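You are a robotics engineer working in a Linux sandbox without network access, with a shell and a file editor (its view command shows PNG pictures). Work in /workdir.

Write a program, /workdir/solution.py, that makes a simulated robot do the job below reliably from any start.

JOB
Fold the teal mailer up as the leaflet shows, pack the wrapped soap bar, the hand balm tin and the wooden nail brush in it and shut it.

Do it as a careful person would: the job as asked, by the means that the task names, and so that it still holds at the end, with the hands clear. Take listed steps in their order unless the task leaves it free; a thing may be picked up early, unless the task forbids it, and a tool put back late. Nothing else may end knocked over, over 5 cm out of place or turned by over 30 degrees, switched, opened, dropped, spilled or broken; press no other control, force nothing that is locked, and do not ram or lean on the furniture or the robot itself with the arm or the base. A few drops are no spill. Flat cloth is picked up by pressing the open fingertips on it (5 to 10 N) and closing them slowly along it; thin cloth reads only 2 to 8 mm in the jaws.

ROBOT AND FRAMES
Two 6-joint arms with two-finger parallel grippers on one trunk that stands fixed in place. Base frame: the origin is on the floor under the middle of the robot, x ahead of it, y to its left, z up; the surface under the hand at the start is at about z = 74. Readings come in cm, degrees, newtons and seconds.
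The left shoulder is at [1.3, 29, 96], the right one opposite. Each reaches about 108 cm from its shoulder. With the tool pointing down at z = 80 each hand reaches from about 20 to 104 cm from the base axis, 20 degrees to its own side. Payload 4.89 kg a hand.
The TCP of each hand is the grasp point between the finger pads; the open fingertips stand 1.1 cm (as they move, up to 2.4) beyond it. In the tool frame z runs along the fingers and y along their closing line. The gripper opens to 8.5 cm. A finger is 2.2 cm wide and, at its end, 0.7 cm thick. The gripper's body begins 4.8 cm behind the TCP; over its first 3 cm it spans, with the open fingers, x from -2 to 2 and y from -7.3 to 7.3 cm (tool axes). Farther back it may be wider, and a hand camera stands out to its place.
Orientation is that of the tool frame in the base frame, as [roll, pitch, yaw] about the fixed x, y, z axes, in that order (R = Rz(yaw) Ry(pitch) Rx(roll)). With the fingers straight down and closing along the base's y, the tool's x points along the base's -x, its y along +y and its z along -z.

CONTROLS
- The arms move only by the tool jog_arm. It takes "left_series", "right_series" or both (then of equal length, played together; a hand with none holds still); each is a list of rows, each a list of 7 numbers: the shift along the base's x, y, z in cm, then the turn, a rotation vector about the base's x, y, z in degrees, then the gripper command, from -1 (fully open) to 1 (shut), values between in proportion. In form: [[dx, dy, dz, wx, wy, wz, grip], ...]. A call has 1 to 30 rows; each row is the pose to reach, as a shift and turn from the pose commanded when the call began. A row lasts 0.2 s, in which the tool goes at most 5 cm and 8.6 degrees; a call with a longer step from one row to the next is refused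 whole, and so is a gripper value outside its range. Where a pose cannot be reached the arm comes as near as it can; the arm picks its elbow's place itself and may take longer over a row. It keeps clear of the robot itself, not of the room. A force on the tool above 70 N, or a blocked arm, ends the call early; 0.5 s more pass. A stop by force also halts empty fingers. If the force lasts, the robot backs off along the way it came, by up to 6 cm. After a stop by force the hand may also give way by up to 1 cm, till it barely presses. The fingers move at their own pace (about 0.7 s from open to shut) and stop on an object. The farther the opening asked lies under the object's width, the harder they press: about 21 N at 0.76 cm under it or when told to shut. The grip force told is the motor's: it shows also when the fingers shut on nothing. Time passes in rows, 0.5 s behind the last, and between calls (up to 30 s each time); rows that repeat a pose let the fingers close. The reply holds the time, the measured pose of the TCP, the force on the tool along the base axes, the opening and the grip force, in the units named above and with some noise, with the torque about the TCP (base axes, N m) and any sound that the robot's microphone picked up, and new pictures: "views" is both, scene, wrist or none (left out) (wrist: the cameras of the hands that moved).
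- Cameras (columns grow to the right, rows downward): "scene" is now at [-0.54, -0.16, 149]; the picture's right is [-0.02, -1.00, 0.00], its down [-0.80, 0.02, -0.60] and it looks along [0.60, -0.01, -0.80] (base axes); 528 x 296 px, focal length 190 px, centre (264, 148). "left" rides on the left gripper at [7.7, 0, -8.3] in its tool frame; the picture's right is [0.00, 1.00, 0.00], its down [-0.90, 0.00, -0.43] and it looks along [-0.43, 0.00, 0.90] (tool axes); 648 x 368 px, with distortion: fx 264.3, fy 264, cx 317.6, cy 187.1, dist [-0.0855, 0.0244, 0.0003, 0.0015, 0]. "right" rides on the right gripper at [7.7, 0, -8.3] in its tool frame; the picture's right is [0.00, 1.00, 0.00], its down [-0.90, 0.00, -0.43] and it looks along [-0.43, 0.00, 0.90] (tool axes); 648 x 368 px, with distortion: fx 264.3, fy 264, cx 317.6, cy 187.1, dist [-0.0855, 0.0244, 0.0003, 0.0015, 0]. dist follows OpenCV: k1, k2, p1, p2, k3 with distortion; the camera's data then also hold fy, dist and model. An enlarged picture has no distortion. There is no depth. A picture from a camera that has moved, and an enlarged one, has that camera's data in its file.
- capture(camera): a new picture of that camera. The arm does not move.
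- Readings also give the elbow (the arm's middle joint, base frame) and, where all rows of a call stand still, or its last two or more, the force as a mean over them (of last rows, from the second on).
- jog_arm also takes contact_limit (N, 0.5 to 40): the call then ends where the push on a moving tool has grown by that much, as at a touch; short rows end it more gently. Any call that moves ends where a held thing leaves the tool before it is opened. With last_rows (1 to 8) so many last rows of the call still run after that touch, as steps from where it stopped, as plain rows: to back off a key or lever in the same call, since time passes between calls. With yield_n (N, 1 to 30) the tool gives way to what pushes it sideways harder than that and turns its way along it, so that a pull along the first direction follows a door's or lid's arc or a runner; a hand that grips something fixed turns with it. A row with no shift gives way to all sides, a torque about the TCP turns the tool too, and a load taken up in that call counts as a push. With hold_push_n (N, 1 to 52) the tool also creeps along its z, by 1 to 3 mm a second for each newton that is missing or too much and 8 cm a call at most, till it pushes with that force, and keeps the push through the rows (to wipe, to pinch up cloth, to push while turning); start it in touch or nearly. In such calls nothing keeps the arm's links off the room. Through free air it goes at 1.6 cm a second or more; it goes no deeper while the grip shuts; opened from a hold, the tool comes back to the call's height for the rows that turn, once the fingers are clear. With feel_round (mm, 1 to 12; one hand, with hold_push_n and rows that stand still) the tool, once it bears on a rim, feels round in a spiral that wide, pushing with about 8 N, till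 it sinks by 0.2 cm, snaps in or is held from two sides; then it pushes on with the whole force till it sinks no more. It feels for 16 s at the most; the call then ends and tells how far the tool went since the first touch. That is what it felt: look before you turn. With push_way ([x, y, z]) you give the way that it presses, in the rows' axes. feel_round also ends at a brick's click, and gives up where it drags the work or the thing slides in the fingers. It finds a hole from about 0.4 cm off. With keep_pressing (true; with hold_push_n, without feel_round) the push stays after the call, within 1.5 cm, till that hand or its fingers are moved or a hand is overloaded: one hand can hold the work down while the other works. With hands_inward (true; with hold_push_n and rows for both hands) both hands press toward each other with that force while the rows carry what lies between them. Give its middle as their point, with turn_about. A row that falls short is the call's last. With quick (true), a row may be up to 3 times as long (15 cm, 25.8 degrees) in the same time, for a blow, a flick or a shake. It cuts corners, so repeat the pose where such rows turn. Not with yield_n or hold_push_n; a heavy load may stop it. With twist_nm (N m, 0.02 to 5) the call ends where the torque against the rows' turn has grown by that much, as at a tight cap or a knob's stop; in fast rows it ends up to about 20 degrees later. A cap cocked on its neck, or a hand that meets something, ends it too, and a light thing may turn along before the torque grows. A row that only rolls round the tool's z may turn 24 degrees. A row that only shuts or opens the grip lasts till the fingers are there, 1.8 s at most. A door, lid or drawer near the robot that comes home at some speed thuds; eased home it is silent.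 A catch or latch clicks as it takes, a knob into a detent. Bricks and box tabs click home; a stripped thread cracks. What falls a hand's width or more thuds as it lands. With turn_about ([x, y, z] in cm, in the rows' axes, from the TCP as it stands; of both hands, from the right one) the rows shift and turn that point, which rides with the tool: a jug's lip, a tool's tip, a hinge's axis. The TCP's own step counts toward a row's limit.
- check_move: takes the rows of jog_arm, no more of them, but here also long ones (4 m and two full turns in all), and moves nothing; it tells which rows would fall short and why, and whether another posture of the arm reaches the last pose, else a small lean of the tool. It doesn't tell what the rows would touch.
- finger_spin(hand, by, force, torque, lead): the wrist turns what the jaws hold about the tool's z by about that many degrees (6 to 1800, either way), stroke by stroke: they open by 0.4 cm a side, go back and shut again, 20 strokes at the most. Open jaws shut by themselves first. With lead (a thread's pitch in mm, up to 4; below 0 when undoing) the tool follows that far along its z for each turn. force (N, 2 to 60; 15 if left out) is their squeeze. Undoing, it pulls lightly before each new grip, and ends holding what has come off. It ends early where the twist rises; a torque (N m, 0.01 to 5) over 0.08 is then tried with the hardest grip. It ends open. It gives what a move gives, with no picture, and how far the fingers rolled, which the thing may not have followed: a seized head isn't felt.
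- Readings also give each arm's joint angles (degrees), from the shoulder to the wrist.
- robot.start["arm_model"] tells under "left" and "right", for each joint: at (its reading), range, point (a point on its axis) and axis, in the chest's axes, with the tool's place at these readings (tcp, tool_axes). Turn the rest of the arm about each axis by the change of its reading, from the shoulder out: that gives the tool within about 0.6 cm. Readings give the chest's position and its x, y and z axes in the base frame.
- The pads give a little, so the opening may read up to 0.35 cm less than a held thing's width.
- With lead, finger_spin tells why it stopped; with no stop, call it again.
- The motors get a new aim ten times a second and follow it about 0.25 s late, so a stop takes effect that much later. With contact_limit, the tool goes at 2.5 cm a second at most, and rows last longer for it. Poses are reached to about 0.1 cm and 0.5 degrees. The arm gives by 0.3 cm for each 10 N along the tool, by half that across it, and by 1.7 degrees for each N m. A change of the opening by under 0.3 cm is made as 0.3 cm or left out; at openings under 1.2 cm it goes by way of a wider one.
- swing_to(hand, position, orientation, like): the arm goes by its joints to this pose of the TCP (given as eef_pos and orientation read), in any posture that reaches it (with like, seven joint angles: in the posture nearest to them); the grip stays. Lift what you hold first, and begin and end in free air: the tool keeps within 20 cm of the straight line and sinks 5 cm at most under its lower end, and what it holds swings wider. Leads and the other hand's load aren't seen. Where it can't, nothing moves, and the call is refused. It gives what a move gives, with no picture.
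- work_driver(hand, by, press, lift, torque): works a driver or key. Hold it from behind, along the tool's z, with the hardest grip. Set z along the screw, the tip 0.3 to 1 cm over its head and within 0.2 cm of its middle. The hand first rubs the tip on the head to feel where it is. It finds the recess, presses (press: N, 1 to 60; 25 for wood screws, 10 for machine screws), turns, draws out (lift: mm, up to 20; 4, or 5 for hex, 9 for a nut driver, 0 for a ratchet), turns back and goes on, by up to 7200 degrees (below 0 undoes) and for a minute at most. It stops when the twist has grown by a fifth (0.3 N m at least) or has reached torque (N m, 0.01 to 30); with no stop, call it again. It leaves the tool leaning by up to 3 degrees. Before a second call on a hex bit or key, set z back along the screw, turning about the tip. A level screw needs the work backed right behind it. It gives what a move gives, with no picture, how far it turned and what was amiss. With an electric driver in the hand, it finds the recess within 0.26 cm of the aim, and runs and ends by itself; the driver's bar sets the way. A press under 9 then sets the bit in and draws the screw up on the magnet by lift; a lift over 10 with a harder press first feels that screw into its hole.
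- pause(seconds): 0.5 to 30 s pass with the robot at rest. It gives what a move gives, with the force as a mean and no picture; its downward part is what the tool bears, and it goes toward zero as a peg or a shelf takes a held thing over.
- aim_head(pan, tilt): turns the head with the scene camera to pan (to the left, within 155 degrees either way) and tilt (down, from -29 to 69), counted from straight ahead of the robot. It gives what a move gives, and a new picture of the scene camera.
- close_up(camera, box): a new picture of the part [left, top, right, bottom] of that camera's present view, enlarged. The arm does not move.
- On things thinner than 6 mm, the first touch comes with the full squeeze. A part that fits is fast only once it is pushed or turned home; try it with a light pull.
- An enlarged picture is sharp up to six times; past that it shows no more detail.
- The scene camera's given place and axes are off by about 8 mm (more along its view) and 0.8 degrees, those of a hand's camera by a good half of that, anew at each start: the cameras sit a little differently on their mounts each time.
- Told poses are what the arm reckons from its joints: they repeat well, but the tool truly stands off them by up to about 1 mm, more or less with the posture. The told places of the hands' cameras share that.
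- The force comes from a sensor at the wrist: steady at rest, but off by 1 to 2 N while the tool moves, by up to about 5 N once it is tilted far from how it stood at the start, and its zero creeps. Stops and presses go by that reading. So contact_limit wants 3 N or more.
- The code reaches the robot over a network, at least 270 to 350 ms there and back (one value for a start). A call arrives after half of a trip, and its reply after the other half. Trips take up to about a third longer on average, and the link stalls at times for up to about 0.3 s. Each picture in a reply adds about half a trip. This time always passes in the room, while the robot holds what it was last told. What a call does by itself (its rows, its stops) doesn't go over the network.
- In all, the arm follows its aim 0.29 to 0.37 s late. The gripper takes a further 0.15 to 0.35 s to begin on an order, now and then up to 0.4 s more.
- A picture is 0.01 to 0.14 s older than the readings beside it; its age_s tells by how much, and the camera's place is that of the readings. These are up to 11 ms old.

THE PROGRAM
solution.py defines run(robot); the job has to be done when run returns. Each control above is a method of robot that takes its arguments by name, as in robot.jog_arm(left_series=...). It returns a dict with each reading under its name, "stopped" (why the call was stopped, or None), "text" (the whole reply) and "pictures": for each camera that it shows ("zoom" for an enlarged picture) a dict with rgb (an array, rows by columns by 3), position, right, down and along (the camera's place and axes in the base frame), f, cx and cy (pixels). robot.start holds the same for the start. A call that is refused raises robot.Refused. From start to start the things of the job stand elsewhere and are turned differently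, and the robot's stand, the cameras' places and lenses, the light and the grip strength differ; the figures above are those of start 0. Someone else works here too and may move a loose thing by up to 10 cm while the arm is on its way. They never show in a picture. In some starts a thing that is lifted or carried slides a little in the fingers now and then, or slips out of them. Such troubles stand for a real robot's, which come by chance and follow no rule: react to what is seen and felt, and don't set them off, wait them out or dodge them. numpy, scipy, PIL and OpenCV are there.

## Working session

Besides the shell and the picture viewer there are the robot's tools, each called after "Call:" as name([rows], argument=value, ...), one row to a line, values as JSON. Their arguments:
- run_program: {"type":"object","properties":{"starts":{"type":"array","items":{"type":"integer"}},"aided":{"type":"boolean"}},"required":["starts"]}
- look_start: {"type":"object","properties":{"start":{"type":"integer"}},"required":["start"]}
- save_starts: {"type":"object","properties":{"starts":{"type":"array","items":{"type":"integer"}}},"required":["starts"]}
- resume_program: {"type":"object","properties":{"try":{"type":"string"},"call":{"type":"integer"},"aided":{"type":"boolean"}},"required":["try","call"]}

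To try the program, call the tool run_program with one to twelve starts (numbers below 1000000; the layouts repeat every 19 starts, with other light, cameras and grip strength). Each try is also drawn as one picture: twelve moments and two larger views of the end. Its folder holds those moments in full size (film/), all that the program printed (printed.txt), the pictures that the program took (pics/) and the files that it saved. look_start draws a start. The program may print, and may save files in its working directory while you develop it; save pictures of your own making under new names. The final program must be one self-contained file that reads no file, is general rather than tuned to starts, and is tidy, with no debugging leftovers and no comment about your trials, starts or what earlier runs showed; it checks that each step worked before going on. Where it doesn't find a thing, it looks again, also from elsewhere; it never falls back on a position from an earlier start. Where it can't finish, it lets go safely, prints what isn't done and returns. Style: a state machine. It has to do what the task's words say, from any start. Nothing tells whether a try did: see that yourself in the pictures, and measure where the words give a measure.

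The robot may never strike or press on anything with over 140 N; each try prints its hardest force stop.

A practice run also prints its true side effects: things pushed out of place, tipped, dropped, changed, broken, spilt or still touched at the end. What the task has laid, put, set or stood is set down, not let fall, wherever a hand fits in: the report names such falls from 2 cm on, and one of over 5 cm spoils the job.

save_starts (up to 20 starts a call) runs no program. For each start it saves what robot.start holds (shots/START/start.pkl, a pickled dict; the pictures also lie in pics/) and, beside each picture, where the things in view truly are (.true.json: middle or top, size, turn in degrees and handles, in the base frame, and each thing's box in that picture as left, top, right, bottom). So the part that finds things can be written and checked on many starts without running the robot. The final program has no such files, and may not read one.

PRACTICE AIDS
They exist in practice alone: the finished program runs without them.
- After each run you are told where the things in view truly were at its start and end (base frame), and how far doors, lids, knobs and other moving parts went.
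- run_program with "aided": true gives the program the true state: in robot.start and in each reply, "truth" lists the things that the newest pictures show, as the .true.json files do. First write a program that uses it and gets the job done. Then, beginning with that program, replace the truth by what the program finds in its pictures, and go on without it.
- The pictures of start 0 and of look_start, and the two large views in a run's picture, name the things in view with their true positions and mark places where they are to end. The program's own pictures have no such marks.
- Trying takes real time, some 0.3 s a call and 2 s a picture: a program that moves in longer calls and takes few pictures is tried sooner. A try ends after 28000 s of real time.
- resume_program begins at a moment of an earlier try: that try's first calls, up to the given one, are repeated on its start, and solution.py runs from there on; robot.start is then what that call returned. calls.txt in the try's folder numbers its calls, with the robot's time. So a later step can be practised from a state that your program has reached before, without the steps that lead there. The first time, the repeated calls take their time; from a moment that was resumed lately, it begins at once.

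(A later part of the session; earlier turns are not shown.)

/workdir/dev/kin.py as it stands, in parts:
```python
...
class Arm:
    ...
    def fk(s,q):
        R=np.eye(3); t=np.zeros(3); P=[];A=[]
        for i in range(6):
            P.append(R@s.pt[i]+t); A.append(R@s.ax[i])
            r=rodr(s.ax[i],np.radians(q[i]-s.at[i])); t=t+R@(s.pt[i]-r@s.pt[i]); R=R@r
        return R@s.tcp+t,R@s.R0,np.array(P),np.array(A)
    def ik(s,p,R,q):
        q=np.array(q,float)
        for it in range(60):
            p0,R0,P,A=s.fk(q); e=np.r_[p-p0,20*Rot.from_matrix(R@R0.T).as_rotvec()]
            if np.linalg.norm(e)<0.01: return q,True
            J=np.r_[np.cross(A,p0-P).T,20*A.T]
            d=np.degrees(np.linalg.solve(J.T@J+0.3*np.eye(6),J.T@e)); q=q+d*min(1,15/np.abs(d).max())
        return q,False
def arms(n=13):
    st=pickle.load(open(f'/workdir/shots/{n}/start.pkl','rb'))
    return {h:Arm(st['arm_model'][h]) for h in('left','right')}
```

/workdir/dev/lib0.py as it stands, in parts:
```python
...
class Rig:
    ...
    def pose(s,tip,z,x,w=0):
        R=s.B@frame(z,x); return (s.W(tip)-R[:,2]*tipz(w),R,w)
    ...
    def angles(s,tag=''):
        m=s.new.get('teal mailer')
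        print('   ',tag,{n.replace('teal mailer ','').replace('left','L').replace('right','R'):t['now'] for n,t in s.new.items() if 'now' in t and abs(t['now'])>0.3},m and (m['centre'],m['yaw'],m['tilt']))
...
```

View /workdir/start0/pics/000_scene.png

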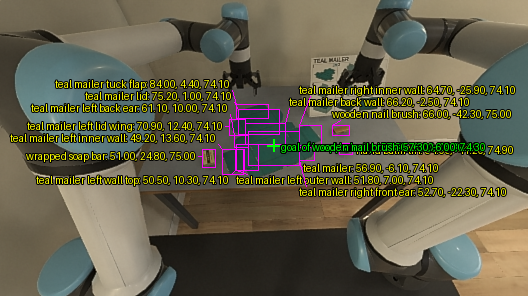

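View /workdir/dev/a.png

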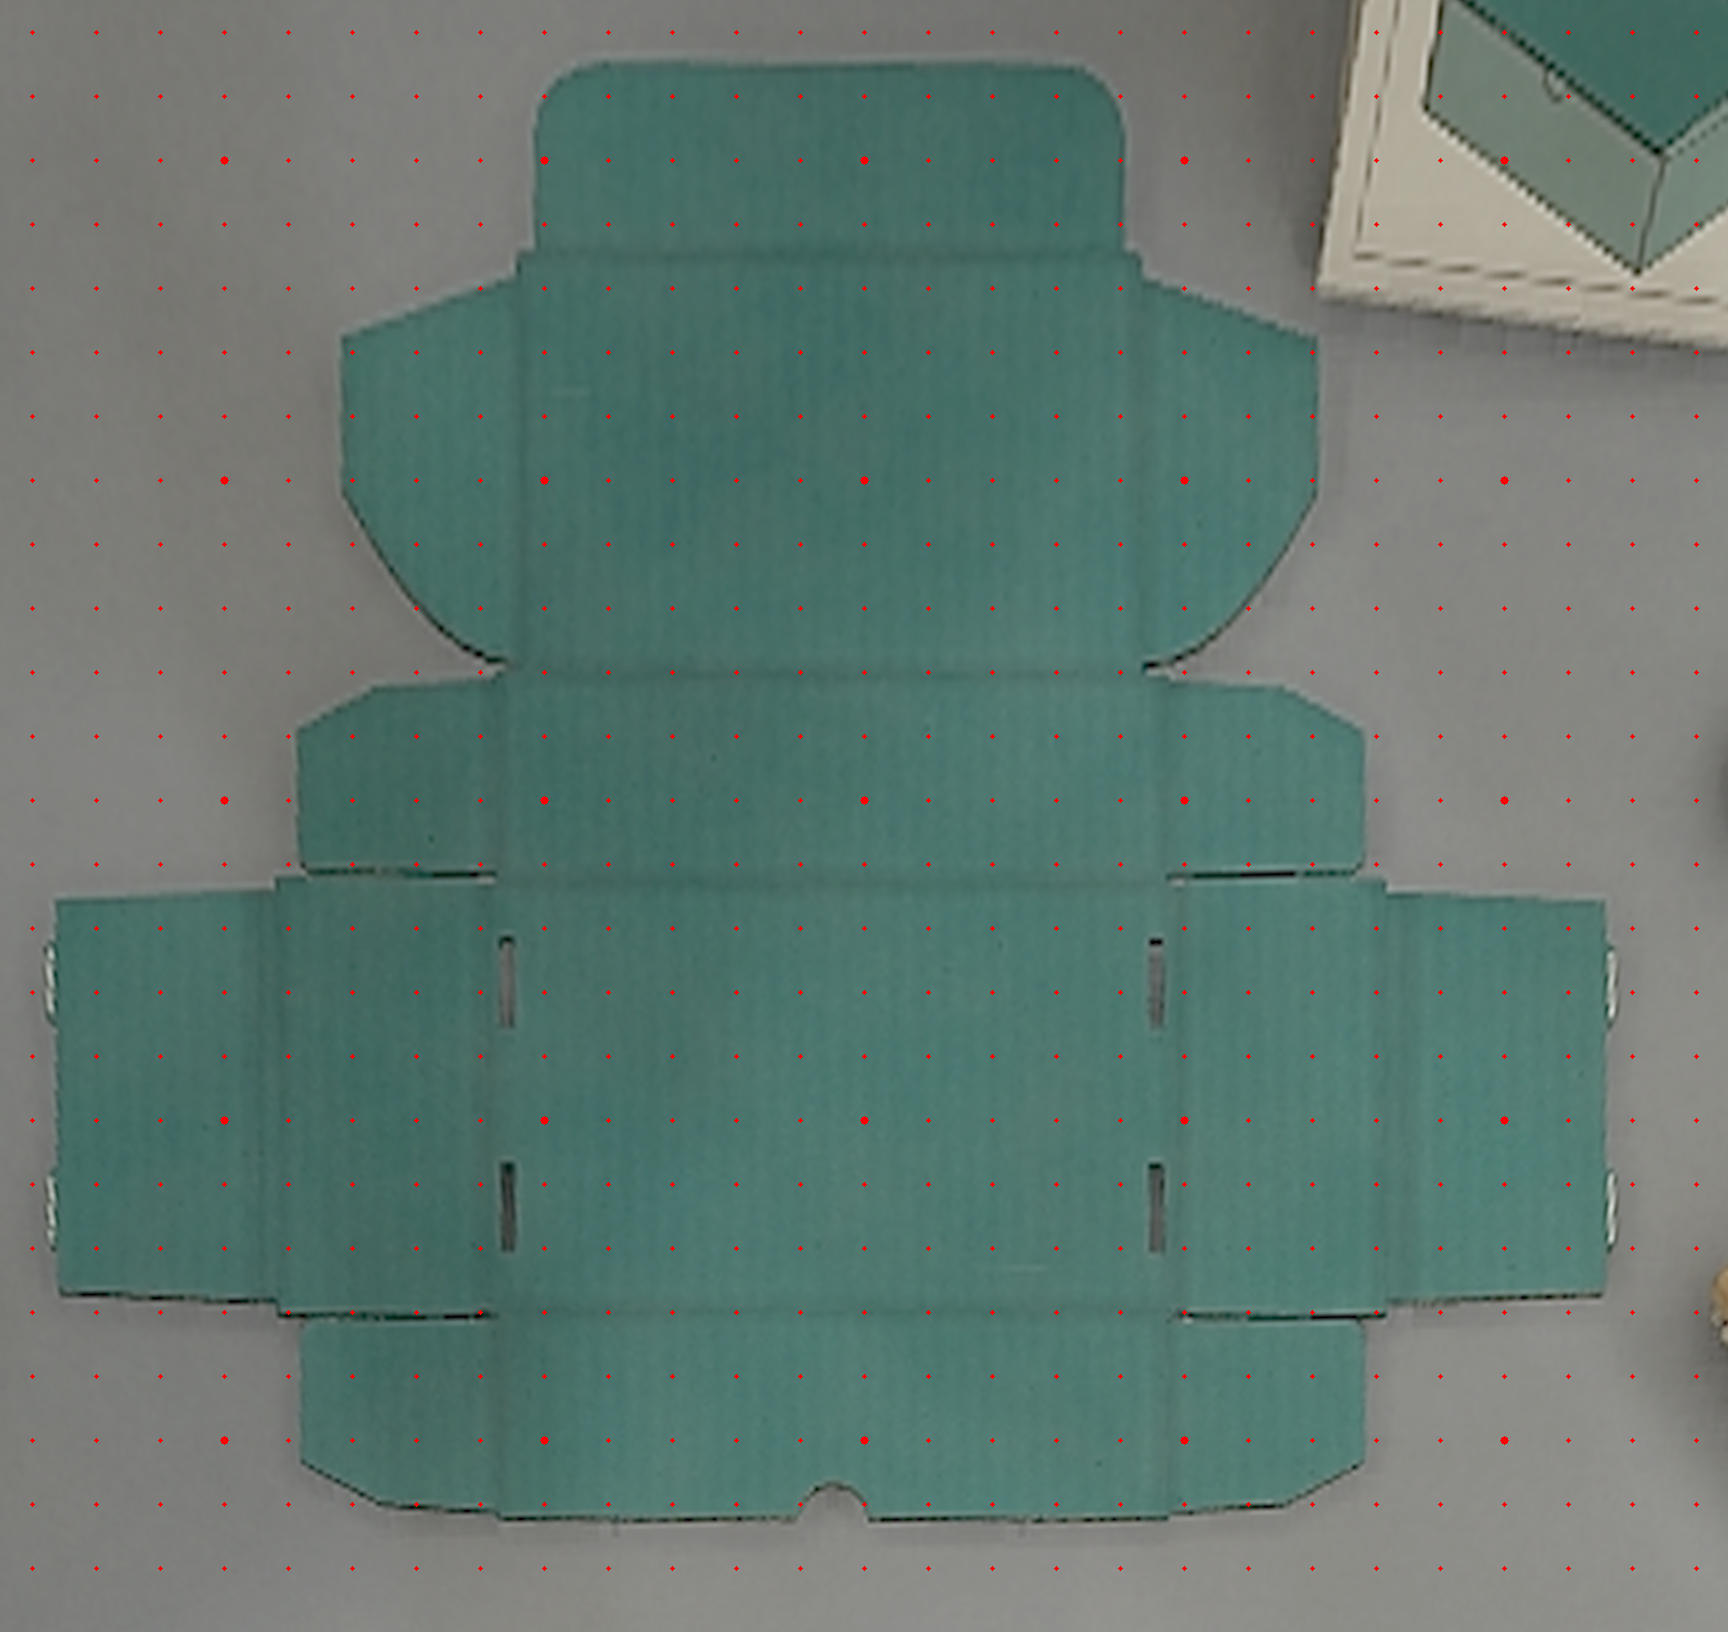

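```bash
cd /workdir; cat dev/mont.py; cat dev/e9.py; cat dev/top.py; ls runs/017_start12 runs/017_start12/pics runs/002_start1/pics| head -80; cat shots/12/pics/*scene*.true.json | head -c 3500
```

```text
import sys,glob,os
from PIL import Image,ImageDraw
run=sorted(glob.glob('/workdir/runs/*'),key=os.path.getmtime)[-1] if sys.argv[1]=='last' else glob.glob('/workdir/runs/'+sys.argv[1]+'*')[0]
pat=sys.argv[2] if len(sys.argv)>2 else 'zoom'
fs=[f for f in sorted(glob.glob(run+'/pics/*.png')) if any(p in os.path.basename(f) for p in pat.split(','))]
if len(sys.argv)>3: fs=eval('fs['+sys.argv[3]+']')
cols=int(sys.argv[4]) if len(sys.argv)>4 else 3
sc=float(sys.argv[5]) if len(sys.argv)>5 else 1
w,h=int(528*sc),int(296*sc)
M=Image.new('RGB',(w*cols,h*((len(fs)+cols-1)//cols)))
for i,f in enumerate(fs):
    im=Image.open(f).convert('RGB').resize((w,h),Image.LANCZOS).point(lambda v:255*(v/255)**0.7); ImageDraw.Draw(im).text((3,3),os.path.basename(f),fill='yellow'); M.paste(im,(i%cols*w,i//cols*h))
M.save('/workdir/dev/m.png'); print(run,len(fs))
def run(robot):
    g=Rig(robot); g.box()
    g.up('left'); g.sync('right')
    zl=(0,-0.9,-1); xl=(0,-1,0)
    g.go(left=g.pose((0,8,2),zl,xl,O)); g.press('left')
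    n=np.array([0,1.,0]); H=np.array([0,-10.83,0.08]); w=0
    def pt(a,r): 
        a=np.radians(a); return H+r*(-n*np.cos(a)+Z*np.sin(a))+0.16*(-n*np.sin(a)-Z*np.cos(a))
    R=rot(np.cross(n,Z),45)@frame(D,n)
    def P(a): return g.at(pt(a,5.3),R,(1.1,0,2.35),0)
    g.go(right=P(35),step=1,hold=3); g.pr('zero')
    for a,dw in((130,0),(130,0),(130,5),(130,20),(130,60),(137,0),(137,30)):
        g.go(right=[P(b) for b in range(50,a,15)]+[P(a)],step=2,hold=1,views='scene'); g.pr((a,dw))
        while dw>0: g.call('pause',seconds=min(dw,30)); dw-=30
        g.go(right=[P(b) for b in range(a,50,-15)]+[P(50)],step=2,hold=1,views='scene'); g.pr('free')
    g.call('pause',seconds=30); g.look()
    g.call('pause',seconds=30); g.look()
import pickle,numpy as np,cv2
from PIL import Image,ImageDraw
def top(p,z=74.1,res=2.6):
    xs=np.arange(125,15,-1/res); ys=np.arange(90,-90,-1/res)
    X,Y=np.meshgrid(xs,ys,indexing='ij'); d=np.stack([X,Y,X*0+z],-1)-p['position']
    zz=d@p['along']; u=p['cx']+p['f']*(d@p['right'])/zz; v=p['cy']+p['f']*(d@p['down'])/zz
    return cv2.remap(p['rgb'],(u-.5).astype('f'),(v-.5).astype('f'),cv2.INTER_CUBIC)
ims=[]
for s in range(19):
    p=pickle.load(open(f'/workdir/shots/{s}/start.pkl','rb'))['pictures']['scene']
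    im=Image.fromarray(top(p)).point(lambda v:255*(v/255)**0.7); d=ImageDraw.Draw(im); d.text((3,3),str(s),fill='yellow')
    for x in range(20,121,20):
        for y in range(-80,81,20): d.ellipse([(90-y)*2.6-1,(125-x)*2.6-1,(90-y)*2.6+1,(125-x)*2.6+1],fill='red' if (x,y)!=(60,0) else 'yellow')
    ims.append(np.array(im))
ims.append(np.zeros_like(ims[0]))
Image.fromarray(np.vstack([np.hstack(ims[i*4:i*4+4]) for i in range(5)])).save('/workdir/dev/sheet.png')
runs/002_start1/pics:
000_left.json
000_left.png
000_right.json
000_right.png
000_scene.json
000_scene.png

runs/017_start12:
calls.txt
film
film.png
pics
printed.txt
solution.py

runs/017_start12/pics:
027_scene.json
027_scene.png
034_scene.json
034_scene.png
035_scene.json
035_scene.png
036_scene.json
036_scene.png
037_scene.json
037_scene.png
038_scene.json
038_scene.png
041_scene.json
041_scene.png
042_scene.json
042_scene.png
045_scene.json
045_scene.png
046_scene.json
046_scene.png
051_scene.json
051_scene.png
052_scene.json
052_scene.png
053_scene.json
053_scene.png
054_scene.json
054_scene.png
057_scene.json
057_scene.png
060_scene.json
060_scene.png
061_zoom.json
061_zoom.png
064_zoom.json
064_zoom.png
{"time_s": 0.0, "things": [{"name": "teal mailer", "centre": [53.2, 3.0, 74.1], "size": [21.6, 13.3, 0.3], "yaw": -87.0, "tilt": 0, "foot_top_z": [74.0, 74.3], "box": [238, 134, 293, 161]}, {"name": "wrapped soap bar", "centre": [43.5, 34.6, 75.0], "size": [7.8, 5.0, 2.0], "yaw": -22.0, "tilt": 0, "foot_top_z": [74.0, 76.0], "box": [172, 150, 195, 172]}, {"name": "teal mailer inside", "top": [53.6, 3.0, 74.3], "size": [17.2, 10.6], "yaw": -87.0}, {"name": "hand balm tin", "centre": [64.5, -27.9, 74.9], "size": [5.3, 5.3, 1.9], "yaw": 95.0, "tilt": 0, "foot_top_z": [74.0, 75.9], "box": [332, 123, 345, 135]},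 {"name": "wooden nail brush", "centre": [45.6, -28.2, 75.0], "size": [8.4, 3.2, 2.0], "yaw": -145.0, "tilt": 0, "foot_top_z": [74.0, 76.0], "box": [335, 156, 356, 177]}, {"name": "teal mailer left inner wall", "centre": [52.1, 24.2, 74.1], "handles": [[51.9, 26.6, 74.1]], "moves": "turns", "axis": [1.0, 0.05, 0.0], "pivot": [52.2, 21.0, 74.1], "now": 0.0, "shut_open": [90.0, 0.0], "box": [204, 134, 224, 159]}, {"name": "teal mailer left wall top", "centre": [52.2, 20.7, 74.1], "moves": "turns", "axis": [1.0, 0.05, 0.0], "pivot": [52.3, 20.3, 74.1], "now": 0.0, "shut_open": [90.0, 0.0], "box": [220, 134, 226, 159]}, {"name": "teal mailer left back ear", "centre": [62.2, 17.0, 74.1], "handles": [[61.7, 19.4, 74.1]], "moves": "turns", "axis": [1.0, 0.05, 0.0], "pivot": [62.6, 14.0, 74.1], "now": 0.0, "shut_open": [90.0, 0.0], "box": [227, 123, 243, 134]}, {"name": "teal mailer left outer wall", "centre": [52.4, 17.1, 74.1], "moves": "turns", "axis": [1.0, 0.05, 0.0], "pivot": [52.6, 13.8, 74.1], "now": 0.0, "shut_open": [90.0, 0.0], "box": [222, 133, 241, 161]}, {"name": "teal mailer left lid wing", "centre": [72.3, 16.2, 74.1], "handles": [[73.6, 18.6, 74.1]], "moves": "turns", "axis": [1.0, 0.05, 0.0], "pivot": [72.1, 13.7, 74.1], "now": 0.0, "shut_open": [90.0, 0.0], "box": [233, 103, 246, 122]}, {"name": "teal mailer left front ear", "centre": [42.7, 16.0, 74.1], "handles": [[43.0, 18.4, 74.1]], "moves": "turns", "axis": [1.0, 0.05, 0.0], "pivot": [42.7, 13.0, 74.1], "now": -0.0, "shut_open": [90.0, 0.0], "box": [222, 160, 239, 174]}, {"name": "teal mailer right inner wall", "centre": [54.3, -18.2, 74.1], "handles": [[54.4, -20.6, 74.1]], "moves": "turns", "axis": [-1.0, -0.05, 0.0], "pivot": [54.1, -15.0, 74.1], "now": 0.0, "shut_open": [90.0, 0.0], "box": [308, 136,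 327, 161]}, {"name": "leaflet", "centre": [87.0, -32.5, 87.3], "size": [42.0, 19.3, 26.5], "yaw": -94.0, "tilt": 0, "foot_top_z": [74.0, 100.5], "box": [299, 34, 402, 115]}, {"name": "teal mailer right wall top", "centre": [54.1, -14.7, 74.1], "moves": "turns", "axis": [-1.0, -0.05, 0.0], "pivot": [54.1, -14.3, 74.1], "now": 0.0, "shut_open": [90.0, 0.0], "box": [307, 136, 311, 161]}, {"name": "teal mailer back wall", "centre": [63.1, 3.5, 74.1], "moves": "turns", "axis": [0.05, -1.0, 0.0], "pivot": [59.8, 3.4, 74.1], "now": -0.0, "shut_open": [90.0, 0.0], "box": [242, 122, 291, 135]}, {"name": "teal mailer right outer wall", "centre": [53.9, -11.1, 74.1], "moves": "turns", "axis": [-1.0, -0.05, 0.0], "pivot": [53.8, -7.8, 74.1], "now": 0.0, "shut_open": [90.0, 0.0], "box": [291, 135, 310, 162]}]}
```

```bash
cd /workdir; mkdir -p src; cat > src/10_base.py <<'EOF'
"""Fold a roll-end mailer from its flat blank, pack three things in it and shut it.

Lengths are in cm, angles in degrees, forces in newtons.  The box frame has its
origin on the table under the middle of the base panel, X towards the lid, Y to the left.
"""
from collections import namedtuple

import cv2
import numpy as np
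from scipy import ndimage
from scipy.optimize import least_squares
from scipy.spatial.transform import Rotation

EX, EY, EZ = np.eye(3)
LEFT, RIGHT = 1, -1
HAND = {LEFT: "left", RIGHT: "right"}


class Setback(Exception):
    """A step did not go as planned; the hands withdraw and the scene is looked at again."""


class GiveUp(Exception):
    """The job cannot be finished."""


# ---------------------------------------------------------------- geometry

def vec(*values):
    return np.array(values, float)


def unit(v):
    v = np.asarray(v, float)
    return v / np.linalg.norm(v)


def rot(axis, degrees):
    x, y, z = unit(axis)
    k = np.array([[0, -z, y], [z, 0, -x], [-y, x, 0]])
    a = np.radians(degrees)
    return np.eye(3) + np.sin(a) * k + (1 - np.cos(a)) * k @ k


def aim(fingers, camera):
    """Tool orientation with the fingers along one direction and the camera towards another."""
    z = unit(fingers)
    x = unit(np.asarray(camera, float) - z * np.dot(camera, z))
    return np.c_[x, np.cross(z, x), z]


def bearing(degrees):
    return vec(np.cos(np.radians(degrees)), np.sin(np.radians(degrees)), 0)


def lean(towards, degrees):
    """Rotation that tips the top of an upright thing towards a level direction."""
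    return rot(np.cross(EZ, towards), degrees)


def wrap(degrees, period=360.0):
    return (degrees + period / 2) % period - period / 2

EOF
cat > src/20_model.py <<'EOF'

# ---------------------------------------------------------------- the mailer

CARD = 0.31
BASE_X, BASE_Y = 6.65, 10.83
WALL_Y, FRONT_X = 10.5, 13.1
LID_X, LID_Y, TUCK_X, TUCK_END = 13.12, 9.69, 26.1, 31.95
WING_END, EAR_END = 15.2, 16.5
TOP_Y, INNER_Y, INNER_END = 17.33, 18.01, 24.2

Panel = namedtuple("Panel", "parent hinge outward outline")


def _panels():
    def across(half):
        return half + [(x, -y) for x, y in half[::-1]]

    notch = [(-FRONT_X + 1.1 * np.sin(a), 1.1 * np.cos(a)) for a in (0, 0.6, 1.2)]
    corner = [(TUCK_END - 2.2 + 2.2 * np.sin(a), 7.0 + 2.2 * np.cos(a)) for a in np.linspace(0, np.pi / 2, 4)]
    panels = {
        "base": Panel(None, None, None, across([(-BASE_X, BASE_Y), (BASE_X, BASE_Y)])),
        "front": Panel("base", -BASE_X * EX, -EX, across([(-BASE_X, WALL_Y), (-FRONT_X, WALL_Y)] + notch)),
        "back": Panel("base", BASE_X * EX, EX, across([(BASE_X, WALL_Y), (LID_X, WALL_Y)])),
        "lid": Panel("back", LID_X * EX, EX, across([(LID_X, LID_Y), (TUCK_X, LID_Y)])),
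        "tuck": Panel("lid", TUCK_X * EX, EX, across([(TUCK_X, 9.2)] + corner)),
    }
    ear = [(6.9, WALL_Y), (6.95, EAR_END), (11.35, EAR_END), (12.65, 14.15), (12.95, WALL_Y)]
    wing = [(13.4, LID_Y), (13.55, 10.6), (14.2, 11.8), (15.2, 12.9), (16.8, 14.1),
            (18.7, WING_END), (23.5, WING_END), (25.35, LID_Y)]
    sides = {
        "front ear": ("front", WALL_Y, [(-x, y) for x, y in ear]),
        "back ear": ("back", WALL_Y, ear),
        "wing": ("lid", LID_Y, wing),
        "outer": ("base", BASE_Y, [(-6.8, BASE_Y), (-6.8, TOP_Y), (6.8, TOP_Y), (6.8, BASE_Y)]),
        "top": ("outer", TOP_Y, [(-6.8, TOP_Y), (-6.8, INNER_Y), (6.8, INNER_Y), (6.8, TOP_Y)]),
        "inner": ("top", INNER_Y, [(-6.4, INNER_Y), (-6.1, INNER_END), (6.1, INNER_END), (6.4, INNER_Y)]),
    }
    for side in HAND:
        for name, (parent, y, outline) in sides.items():
            panels[name, side] = Panel((parent, side) if parent in sides else parent, side * y * EY,
                                       side * EY, [(x, side * y) for x, y in outline])
    return panels


PANELS = _panels()
HINGES = [name for name in PANELS if name != "base"]


def fold_frames(angles):
    """For each panel, the rotation and shift that take it from the flat blank to its folded place."""
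    frames = {"base": (np.eye(3), np.zeros(3))}
    for name in HINGES:
        panel = PANELS[name]
        R, t = frames[panel.parent]
        if angles.get(name):
            pivot = panel.hinge + EZ * CARD / 2
            turn = rot(np.cross(panel.outward, EZ), angles[name])
            R, t = R @ turn, t + R @ (pivot - turn @ pivot)
        frames[name] = R, t
    return frames


def outside_of(name, x, y, angles):
    """A point of the flat blank on a panel's outer face once folded, and the normal into that face."""
    R, t = fold_frames(angles)[name]
    return R @ vec(x, y, 0) + t, R[:, 2]

EOF
cat > dev/chk.py <<'EOF'
"""offline clearance checker / renderer (dev only)"""
import sys,os,glob,numpy as np,cv2
sys.path.insert(0,'/workdir/dev')
import kin
np.set_printoptions(precision=2,suppress=True,linewidth=200)
def load(upto='99'):
    ns={}
    exec(compile(''.join(open(f).read() for f in sorted(glob.glob('/workdir/src/*.py')) if os.path.basename(f)[:2]<=upto),'src','exec'),ns); return ns
S=load('39'); globals().update({k:v for k,v in S.items() if not k.startswith('__')})
def _tipz(w):
    a=3.7-(8.53-w)/2; return 1.1+np.sqrt(5.75**2-a*a)-4.4
def gboxes(w):
    t=_tipz(w); B=[]
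    def bx(n,x,y,z): B.append((n,np.array([np.mean(x),np.mean(y),np.mean(z)]),np.eye(3),np.abs([np.diff(x)[0],np.diff(y)[0],np.diff(z)[0]])/2))
    def bar(n,hx,a,b,r,s):
        a=np.array([0,s*a[0],a[1]]);b=np.array([0,s*b[0],b[1]]); d=unit(b-a); B.append((n,(a+b)/2,np.c_[EX,np.cross(d,EX),d],np.array([hx,r,np.linalg.norm(b-a)/2+r*.5])))
    for s in(1,-1):
        h=w/2
        bx('pad',(-1.1,1.1),(s*h,s*(h+.65)),(t-3.75,t))
        bx('backing',(-.75,.75),(s*h,s*(h+1.3)),(t-3.75,t-.7))
        bar('follower',1.1,(h+.7,t-1.2),(h+2.45,t-5.1),.6,s)
        bar('spring',1.95,(h+.8,t-4.6),(1.3,-7.9),.6,s)
        bar('coupler',1.1,(h+2.45,t-5.1),(5.6+1.1*w/8.5,-6.6-2.2*w/8.5),.6,s)
        bar('driver',1.1,(5.6+1.1*w/8.5,-6.6-2.2*w/8.5),(3,-8.5),.6,s)
    bx('palm',(-2,2),(-3.75,3.75),(-7.8,-4.85)); bx('body',(-3.1,3.1),(-3.75,3.75),(-10.2,-7.8))
    bx('base',(-3.5,3.5),(-3.5,3.5),(-20,-10.2)); bx('xbox',(-6,-3.5),(-1.8,1.8),(-11.5,-7.6))
    bx('cam',(6.3,9.8),(-2.4,2.4),(-12.3,-7.8)); bx('mount',(3,8),(-1.5,1.5),(-13.5,-11))
    return B
def sdf_box(P,c,R,h):
    q=np.abs((P-c)@R)-h; return np.linalg.norm(np.maximum(q,0),axis=1)+np.minimum(q.max(1),0)
_pts={}
def panel_pts(n):
    if n not in _pts:
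        o=np.array(PANELS[n].outline,np.float32); P=[]
        for a,b in zip(o,np.roll(o,-1,0)): P+=list(np.linspace(a,b,int(np.linalg.norm(b-a)/.3)+2))
        lo,hi=o.min(0),o.max(0)
        P+=[(x,y) for x in np.arange(lo[0],hi[0],.5) for y in np.arange(lo[1],hi[1],.5) if cv2.pointPolygonTest(o,(float(x),float(y)),False)>0]
        _pts[n]=np.c_[np.array(P),np.full(len(P),CARD/2)]
    return _pts[n]
def card(angles):
    F=fold_frames(angles); return {n:panel_pts(n)@F[n][0].T+F[n][1] for n in PANELS}
CORN=np.array([[i,j,k] for i in(-1,1) for j in(-1,1) for k in(-1,1)])
def wboxes(pose):
    p,R,w=pose; return [(n,p+R@c,R@Q,h) for n,c,Q,h in gboxes(w)]
def clear(pose,angles,skip=(),C=None):
    """{(part,panel):dist} in the box frame"""
    C=C or card(angles); out={}
    for n,c,R,h in wboxes(pose):
        for k,P in C.items():
            if k in skip: continue
            d=sdf_box(P,c,R,h).min()-CARD/2; out[n,k]=min(out.get((n,k),99),d)
        out[n,'table']=min(out.get((n,'table'),99),((CORN*h)@R.T+c)[:,2].min())
    return out
def worst(d,k=4,drop=lambda part,panel:False): return [(a,b,round(float(v),2)) for (a,b),v in sorted(d.items(),key=lambda e:e[1]) if not drop(a,b)][:k]
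G3=np.array([[i,j,k] for i in(-1,0,1) for j in(-1,0,1) for k in(-1,-.5,0,.5,1)])
def hands_gap(a,b):
    A,B=wboxes(a),wboxes(b); best=(99,)
    for X,Y in((A,B),(B,A)):
        P=np.vstack([(G3*h)@R.T+c for n,c,R,h in X]); names=np.repeat([x[0] for x in X],len(G3))
        for n,c,R,h in Y:
            d=sdf_box(P,c,R,h); i=d.argmin()
            if d[i]<best[0]: best=(round(float(d[i]),2),str(names[i]),n)
    return best
ARMS=kin.arms(13); Q0={'left':[20,26,77,103,90,20],'right':[-8,4,100,105,90,-8]}
def joints(hand,pose,c=(53,5),q=None):
    q,ok=ARMS[hand].ik(pose[0]+[c[0],c[1],74],pose[1],Q0[hand] if q is None else q); return q,ok
def skeleton(hand,q,c=(53,5)):
    p,R,P,A=ARMS[hand].fk(q); return np.vstack([P,p-R[:,2]*14])-[c[0],c[1],74]
def render(angles,poses=(),eye=(-60,-35,50),at=(2,0,8),f=1000,size=(640,480),skel=()):
    z=unit(np.array(at,float)-eye); x=unit(np.cross(z,EZ if abs(z[2])<.99 else EX)); y=np.cross(z,x); Cm=np.c_[x,y,z]
    im=np.full((size[1],size[0],3),200,np.uint8); zb=np.zeros(im.shape[:2]); V,U=np.mgrid[:size[1],:size[0]]
    rays=np.stack([(U-size[0]/2)/f,(V-size[1]/2)/f,U*0+1.],-1)
    def poly(P,col):
        Q=(P-eye)@Cm; uv=Q[:,:2]/Q[:,2:]*f+np.array(size)/2
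        n=sum(np.cross(a,b) for a,b in zip(Q,np.roll(Q,-1,0))); n=n/(np.linalg.norm(n)+1e-9)
        m=np.zeros(im.shape[:2],np.uint8); I=np.round(uv).astype(np.int32); cv2.fillPoly(m,[I],1); cv2.polylines(m,[I],True,2)
        k=m>0; iz=(rays[k]@n)/(Q[0]@n+1e-9); iz=np.clip(iz,1/Q[:,2].max(),1/Q[:,2].min()); ok=iz>zb[k]
        c=np.array(col)*(.55+.45*abs(n@unit([.3,.6,.7]))); cc=np.where(m[k][:,None]==2,c*.4,c)
        t=im[k]; t[ok]=cc[ok]; im[k]=t; t=zb[k]; t[ok]=iz[ok]; zb[k]=t
    F=fold_frames(angles)
    for n,pn in PANELS.items(): poly(np.c_[np.array(pn.outline),np.full(len(pn.outline),CARD/2)]@F[n][0].T+F[n][1],(170,190,70))
    for i,ps in enumerate(poses):
        for n,c,R,h in wboxes(ps):
            W=(CORN*h)@R.T+c
            for fc in((0,1,3,2),(4,5,7,6),(0,1,5,4),(2,3,7,6),(0,2,6,4),(1,3,7,5)): poly(W[list(fc)],(60,60,230) if n=='pad' else (60,200,230) if n=='cam' else [(160,140,140),(140,140,170)][i%2])
    for sk in skel:
        Q=(sk[2:]-eye)@Cm; cv2.polylines(im,[np.round(Q[:,:2]/Q[:,2:]*f+np.array(size)/2).astype(np.int32)],False,(200,0,0),3)
    return im
def sheet(ims,cols=3,fn='/workdir/dev/m.png'):
    ims=list(ims)+[ims[0]*0]*(-len(ims)%cols); cv2.imwrite(fn,np.vstack([np.hstack(ims[i:i+cols]) for i in range(0,len(ims),cols)]))
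def tp(tip,R,w=0): return (np.array(tip,float)-R[:,2]*_tipz(w),R,w)
EOF
cat > dev/t1.py <<'EOF'
from chk import *
# search a holder pose (right hand) that stays clear of the lid's sweep
cards=[card({'back':a}) for a in (90,110,125,140)]
C={k:np.vstack([c[k] for c in cards])[::2] for k in ('back','lid','tuck',('wing',-1),('back ear',-1))}
res=[]
for az in (180,200,220,240):
  for tilt in (35,42,48):
    for camside in (1,-1):
      for w in (4,8.5):
        for X,Y in ((-3,-5),(-4,-5),(-3,0)):
            b=bearing(az); R=lean(b,tilt)@aim(-EZ,-camside*b)
            ps=tp((X,Y,CARD+1.1*np.sin(np.radians(tilt))),R,w)
            d=clear(ps,None,C=C); m=worst(d,1,lambda a,b:b=='table' and a in('pad','backing','follower'))[0]
            res.append((m[2],az,tilt,camside,w,X,Y,m))
for r in sorted(res,reverse=True)[:25]: print(r)
print([r for r in sorted(res,reverse=True) if r[3]==1][:5])
print(ARMS['left'].lim)
EOF
cd dev; time python3 t1.py; cat ../start0/pics/000_right.json
```

```text
(-0.47, 180, 48, -1, 8.5, -4, -5, ('xbox', 'tuck', -0.47))
(-0.52, 180, 48, -1, 4, -4, -5, ('xbox', 'tuck', -0.52))
(-0.73, 180, 42, -1, 4, -3, 0, ('xbox', 'lid', -0.73))
(-0.73, 180, 42, -1, 4, -3, -5, ('xbox', 'lid', -0.73))
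(-0.87, 180, 42, -1, 8.5, -3, 0, ('xbox', 'lid', -0.87))
(-0.87, 180, 42, -1, 8.5, -3, -5, ('xbox', 'lid', -0.87))
(-0.88, 200, 48, -1, 8.5, -4, -5, ('xbox', 'tuck', -0.88))
(-0.88, 200, 48, -1, 4, -4, -5, ('xbox', 'tuck', -0.88))
(-0.91, 220, 48, 1, 4, -3, -5, ('cam', 'tuck', -0.91))
(-0.96, 220, 42, -1, 4, -4, -5, ('xbox', 'lid', -0.96))
(-0.97, 220, 48, 1, 4, -4, -5, ('mount', 'tuck', -0.97))
(-1.01, 200, 42, 1, 4, -4, -5, ('mount', 'tuck', -1.01))
(-1.04, 200, 42, -1, 8.5, -3, -5, ('base', 'tuck', -1.04))
(-1.04, 200, 42, -1, 4, -3, -5, ('base', 'tuck', -1.04))
(-1.06, 220, 42, -1, 8.5, -4, -5, ('base', ('wing', -1), -1.06))
(-1.07, 220, 42, -1, 4, -3, -5, ('body', ('wing', -1), -1.07))
(-1.1, 180, 48, -1, 8.5, -3, 0, ('xbox', 'lid', -1.1))
(-1.1, 180, 48, -1, 8.5, -3, -5, ('xbox', 'lid', -1.1))
(-1.12, 220, 48, -1, 4, -3, -5, ('xbox', 'lid', -1.12))
(-1.12, 220, 42, 1, 4, -4, -5, ('cam', 'tuck', -1.12))
(-1.13, 180, 48, -1, 4, -3, 0, ('xbox', 'tuck', -1.13))
(-1.13, 180, 48, -1, 4, -3, -5, ('xbox', 'tuck', -1.13))
(-1.13, 180, 42, 1, 4, -3, 0, ('cam', 'lid', -1.13))
(-1.13, 180, 42, 1, 4, -3, -5, ('cam', 'lid', -1.13))
(-1.14, 200, 48, 1, 8.5, -4, -5, ('mount', 'tuck', -1.14))
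[(-0.91, 220, 48, 1, 4, -3, -5, ('cam', 'tuck', -0.91)), (-0.97, 220, 48, 1, 4, -4, -5, ('mount', 'tuck', -0.97)), (-1.01, 200, 42, 1, 4, -4, -5, ('mount', 'tuck', -1.01)), (-1.12, 220, 42, 1, 4, -4, -5, ('cam', 'tuck', -1.12)), (-1.13, 180, 42, 1, 4, -3, 0, ('cam', 'lid', -1.13))]
[[-170.  170.]
 [ -95.  112.]
 [   2.  164.]
 [ -66.  273.]
 [-170.  170.]
 [-175.  175.]]
{"position": [50.56, -35.97, 112.45], "right": [0.0003, 1.0, 0.0], "down": [0.903, -0.0003, 0.4297], "along": [0.4297, -0.0002, -0.903], "f": 264.3, "cx": 317.6, "cy": 187.1, "fy": 264.0, "dist": [-0.0855, 0.0244, 0.0003, 0.0015, 0], "model": "radial", "age_s": 0.046}
real	0m2.197s
user	0m2.116s
sys	0m0.110s
```

```bash
cd /workdir; ls runs/015_start12/film; cat runs/017_start12/printed.txt | cut -c1-220 | head -60; cat runs/015_start12/printed.txt | cut -c1-220 | head -30
```

```text
00_0s.png
01_6s.png
02_19s.png
03_23s.png
04_27s.png
05_30s.png
06_35s.png
07_39s.png
08_42s.png
09_47s.png
10_55s.png
11_56s.png
    zero R [ -0.04 -15.98   2.16] [ 1.9  -0.85 -2.41] L [-0.01  7.95  0.97] [-3.23 -0.87 20.34] 
     {'R wall top': 1.3, 'R inner wall': 1.4, 'R outer wall': 42.6} ([53.2, 3.0, 74.1], -87.0, 0)
    (130, 0) R [-0.01 -8.28  3.47] [ 2.73 -3.25 -1.5 ] L [-0.01  7.95  0.97] [-3.04 -0.74 20.7 ] 
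     {'R outer wall': 129.7, 'R wall top': 1.3, 'R inner wall': 1.3} ([53.2, 3.0, 74.1], -87.0, 0)
    free R [ -0.03 -15.12   3.2 ] [ 2.17 -0.61 -1.9 ] L [-0.01  7.95  0.97] [-3.04 -0.74 20.1 ] 
     {'R wall top': 1.3, 'R outer wall': 66.3, 'R inner wall': 1.3} ([53.2, 3.0, 74.1], -87.0, 0)
    (130, 0) R [ 0.05 -8.3   3.41] [ 2.53 -3.24 -1.4 ] L [-0.01  7.95  0.97] [-2.75 -0.96 20.3 ] 
     {'R outer wall': 130.0, 'R wall top': 1.3, 'R inner wall': 1.3} ([53.2, 3.0, 74.1], -87.0, 0)
    free R [ -0.02 -15.09   3.19] [ 1.45 -0.98 -2.8 ] L [0.   7.95 0.97] [-2.83 -0.55 20.2 ] 
     {'R wall top': 1.3, 'R outer wall': 70.6, 'R inner wall': 1.3} ([53.2, 3.0, 74.1], -87.0, 0)
    (130, 5) R [ 0.03 -8.3   3.46] [ 2.11 -1.71 -1.8 ] L [0.   7.95 0.97] [-2.67 -1.26 20.4 ] 
     {'R outer wall': 129.9, 'R wall top': 1.2, 'R inner wall': 1.3} ([53.2, 3.0, 74.1], -87.0, 0)
    free R [ -0.06 -15.1    3.23] [ 1.25 -0.97 -3.1 ] L [0.01 7.95 0.97] [-2.74 -0.66 20.2 ] 
     {'R wall top': 1.2, 'R outer wall': 75.5, 'R inner wall': 1.3} ([53.2, 3.0, 74.1], -87.0, 0)
    (130, 20) R [ 0.03 -8.29  3.44] [ 1.57 -2.49 -1.4 ] L [0.01 7.95 0.97] [-2.54 -0.67 19.8 ] 
     {'R outer wall': 129.9, 'R wall top': 1.2, 'R inner wall': 1.2} ([53.2, 3.0, 74.1], -87.0, 0)
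    free R [  0.  -15.1   3.2] [ 0.87 -0.55 -2.9 ] L [0.02 7.96 0.97] [-2.25 -0.98 20.2 ] 
     {'R wall top': 1.2, 'R outer wall': 76.0, 'R inner wall': 1.2} ([53.2, 3.0, 74.1], -87.0, 0)
    (130, 60) R [ 0.02 -8.3   3.47] [ 2.29 -2.12 -2.1 ] L [0.02 7.96 0.97] [-2.15 -0.99 19.9 ] 
     {'R outer wall': 129.7, 'R wall top': 1.2, 'R inner wall': 1.2} ([53.2, 3.0, 74.1], -87.0, 0)
    free R [ -0.03 -15.03   3.24] [ 1.37 -0.67 -3.1 ] L [0.04 7.97 0.97] [-1.33 -0.53 19.9 ] 
     {'R wall top': 1.1, 'R outer wall': 76.0, 'R inner wall': 1.2} ([53.2, 3.0, 74.1], -87.0, 0)
    (137, 0) R [ 0.04 -7.82  3.02] [ 1.81 -3.6  -0.5 ] L [0.04 7.97 0.97] [-1.46 -1.03 19.9 ] 
     {'R outer wall': 137.8, 'R wall top': 1.1, 'R inner wall': 1.2} ([53.2, 3.0, 74.1], -87.0, 0)
    free R [ -0.04 -15.06   3.22] [ 2.34 -1.12 -3.5 ] L [0.04 7.97 0.97] [-1.32 -0.33 20.1 ] 
     {'R wall top': 1.1, 'R outer wall': 78.4, 'R inner wall': 1.2} ([53.2, 3.0, 74.1], -87.0, 0)
    (137, 30) R [ 0.03 -7.82  3.04] [ 1.48 -4.18 -1.5 ] L [0.04 7.97 0.97] [-1.33 -0.53 19.6 ] 
     {'R outer wall': 137.9, 'R wall top': 1.1, 'R inner wall': 1.2} ([53.2, 3.0, 74.1], -87.0, 0)
    free R [ -0.02 -15.06   3.23] [ 1.44 -1.28 -2.6 ] L [0.04 7.98 0.97] [-1.5  -0.02 19.8 ] 
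     {'R wall top': 1.1, 'R outer wall': 81.4, 'R inner wall': 1.1} ([53.2, 3.1, 74.1], -87.0, 0)
    [27]  {'R wall top': 1.1, 'R outer wall': 81.4, 'R inner wall': 1.1} ([53.2, 3.1, 74.1], -87.0, 0)
    [29]  {'R wall top': 1.1, 'R outer wall': 81.4, 'R inner wall': 1.1} ([53.2, 3.1, 74.1], -87.0, 0)
    zero [ -2.53 -26.45   0.99] [ 0.25 -0.27 -0.49] L [-0.02 -4.04  1.97] [ 0.47 -0.53 -0.3 ]
     {} ([53.2, 3.0, 74.1], -87.0, 0)
[4] press | l tip [ 0.   -4.    0.96] F [-3.01 -0.14 20.1 ] w 8.55 | r tip [ -2.57 -26.44   1.02] F [-0.42 -0.28 -0.2 ] w 4.55 
    in [ -2.58 -25.63  -0.02] [-1.57 -5.06 -0.42] L [ 0.   -4.    0.96] [-2.89  0.25 19.7 ]
     {} ([53.2, 3.0, 74.1], -87.0, 0)
    up [ -2.57 -25.09   3.25] [ 0.89 -6.05  0.4 ] L [ 0.   -3.99  0.96] [-3.19  0.37 20.2 ]
     {'R inner wall': 8.6, 'R wall top': 9.0, 'R outer wall': 5.5} ([53.2, 3.0, 74.1], -87.0, 0)
    dip [ -2.45 -24.15   1.84] [ 1.45 -3.38 -0.03] L [ 0.01 -3.99  0.96] [-2.8   0.05 19.6 ]
     {'R inner wall': 8.8, 'R wall top': 9.1, 'R outer wall': 5.1} ([53.2, 3.0, 74.1], -87.0, 0)
    under [ -2.77 -22.17   2.66] [ 1.4  -2.31 -2.97] L [ 0.01 -3.98  0.96] [-2.9   0.05 20.3 ]
     {'R inner wall': 8.1, 'R wall top': 8.9, 'R outer wall': 15.8} ([53.2, 3.0, 74.1], -87.0, 0)
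    30 [ -0.08 -20.64   4.54] [ 1.48 -1.91 -3.37] L [ 0.01 -3.98  0.96] [-2.39  0.23 19.9 ]
     {'R inner wall': 7.5, 'R wall top': 8.3, 'R outer wall': 26.0} ([53.2, 3.0, 74.1], -87.0, 0)
    free [ -0.06 -21.96   1.12] [ 1.75 -2.06 -2.99] L [ 0.01 -3.98  0.96] [-2.7   0.14 20.1 ]
     {'R inner wall': 3.7, 'R wall top': 3.9, 'R outer wall': 15.5} ([53.2, 3.0, 74.1], -87.0, 0)
    45 [ -0.11 -19.02   6.72] [ 2.52 -2.45 -3.31] L [ 0.02 -3.98  0.96] [-2.48  0.53 19.8 ]
     {'R inner wall': 6.3, 'R wall top': 7.2, 'R outer wall': 40.8} ([53.2, 3.0, 74.1], -87.0, 0)
    free [ -0.11 -21.96   1.13] [ 1.65 -1.12 -2.76] L [ 0.02 -3.98  0.96] [-2.09  0.21 19.6 ]
     {'R inner wall': 1.4, 'R wall top': 1.4, 'R outer wall': 18.0} ([53.2, 3.0, 74.1], -87.0, 0)
    60 [ -0.1  -16.88   8.4 ] [ 1.49 -2.12 -3.69] L [ 0.02 -3.98  0.96] [-2.4   0.13 20.  ]
     {'R inner wall': 4.1, 'R wall top': 4.8, 'R outer wall': 57.4} ([53.2, 3.0, 74.1], -87.0, 0)
    [15]  {'R inner wall': 4.1, 'R wall top': 4.8, 'R outer wall': 57.4} ([53.2, 3.0, 74.1], -87.0, 0)
    free [ -0.12 -21.87   1.2 ] [ 2.2  -0.84 -2.51] L [ 0.02 -3.98  0.96] [-2.2   0.02 19.8 ]
     {'R inner wall': 1.3, 'R wall top': 1.3, 'R outer wall': 27.0} ([53.2, 3.0, 74.1], -87.0, 0)
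    75 [ -0.14 -14.37   9.47] [ 1.63 -1.69 -2.73] L [ 0.03 -3.98  0.96] [-2.1   0.01 19.9 ]
     {'R inner wall': 3.1, 'R wall top': 4.0, 'R outer wall': 72.9} ([53.2, 3.0, 74.1], -87.0, 0)
    free [ -0.13 -21.91   1.13] [ 1.32 -1.25 -2.83] L [ 0.03 -3.98  0.96] [-2.07  0.61 19.7 ]
     {'R inner wall': 1.4, 'R wall top': 1.3, 'R outer wall': 34.9} ([53.2, 3.0, 74.1], -87.0, 0)
```

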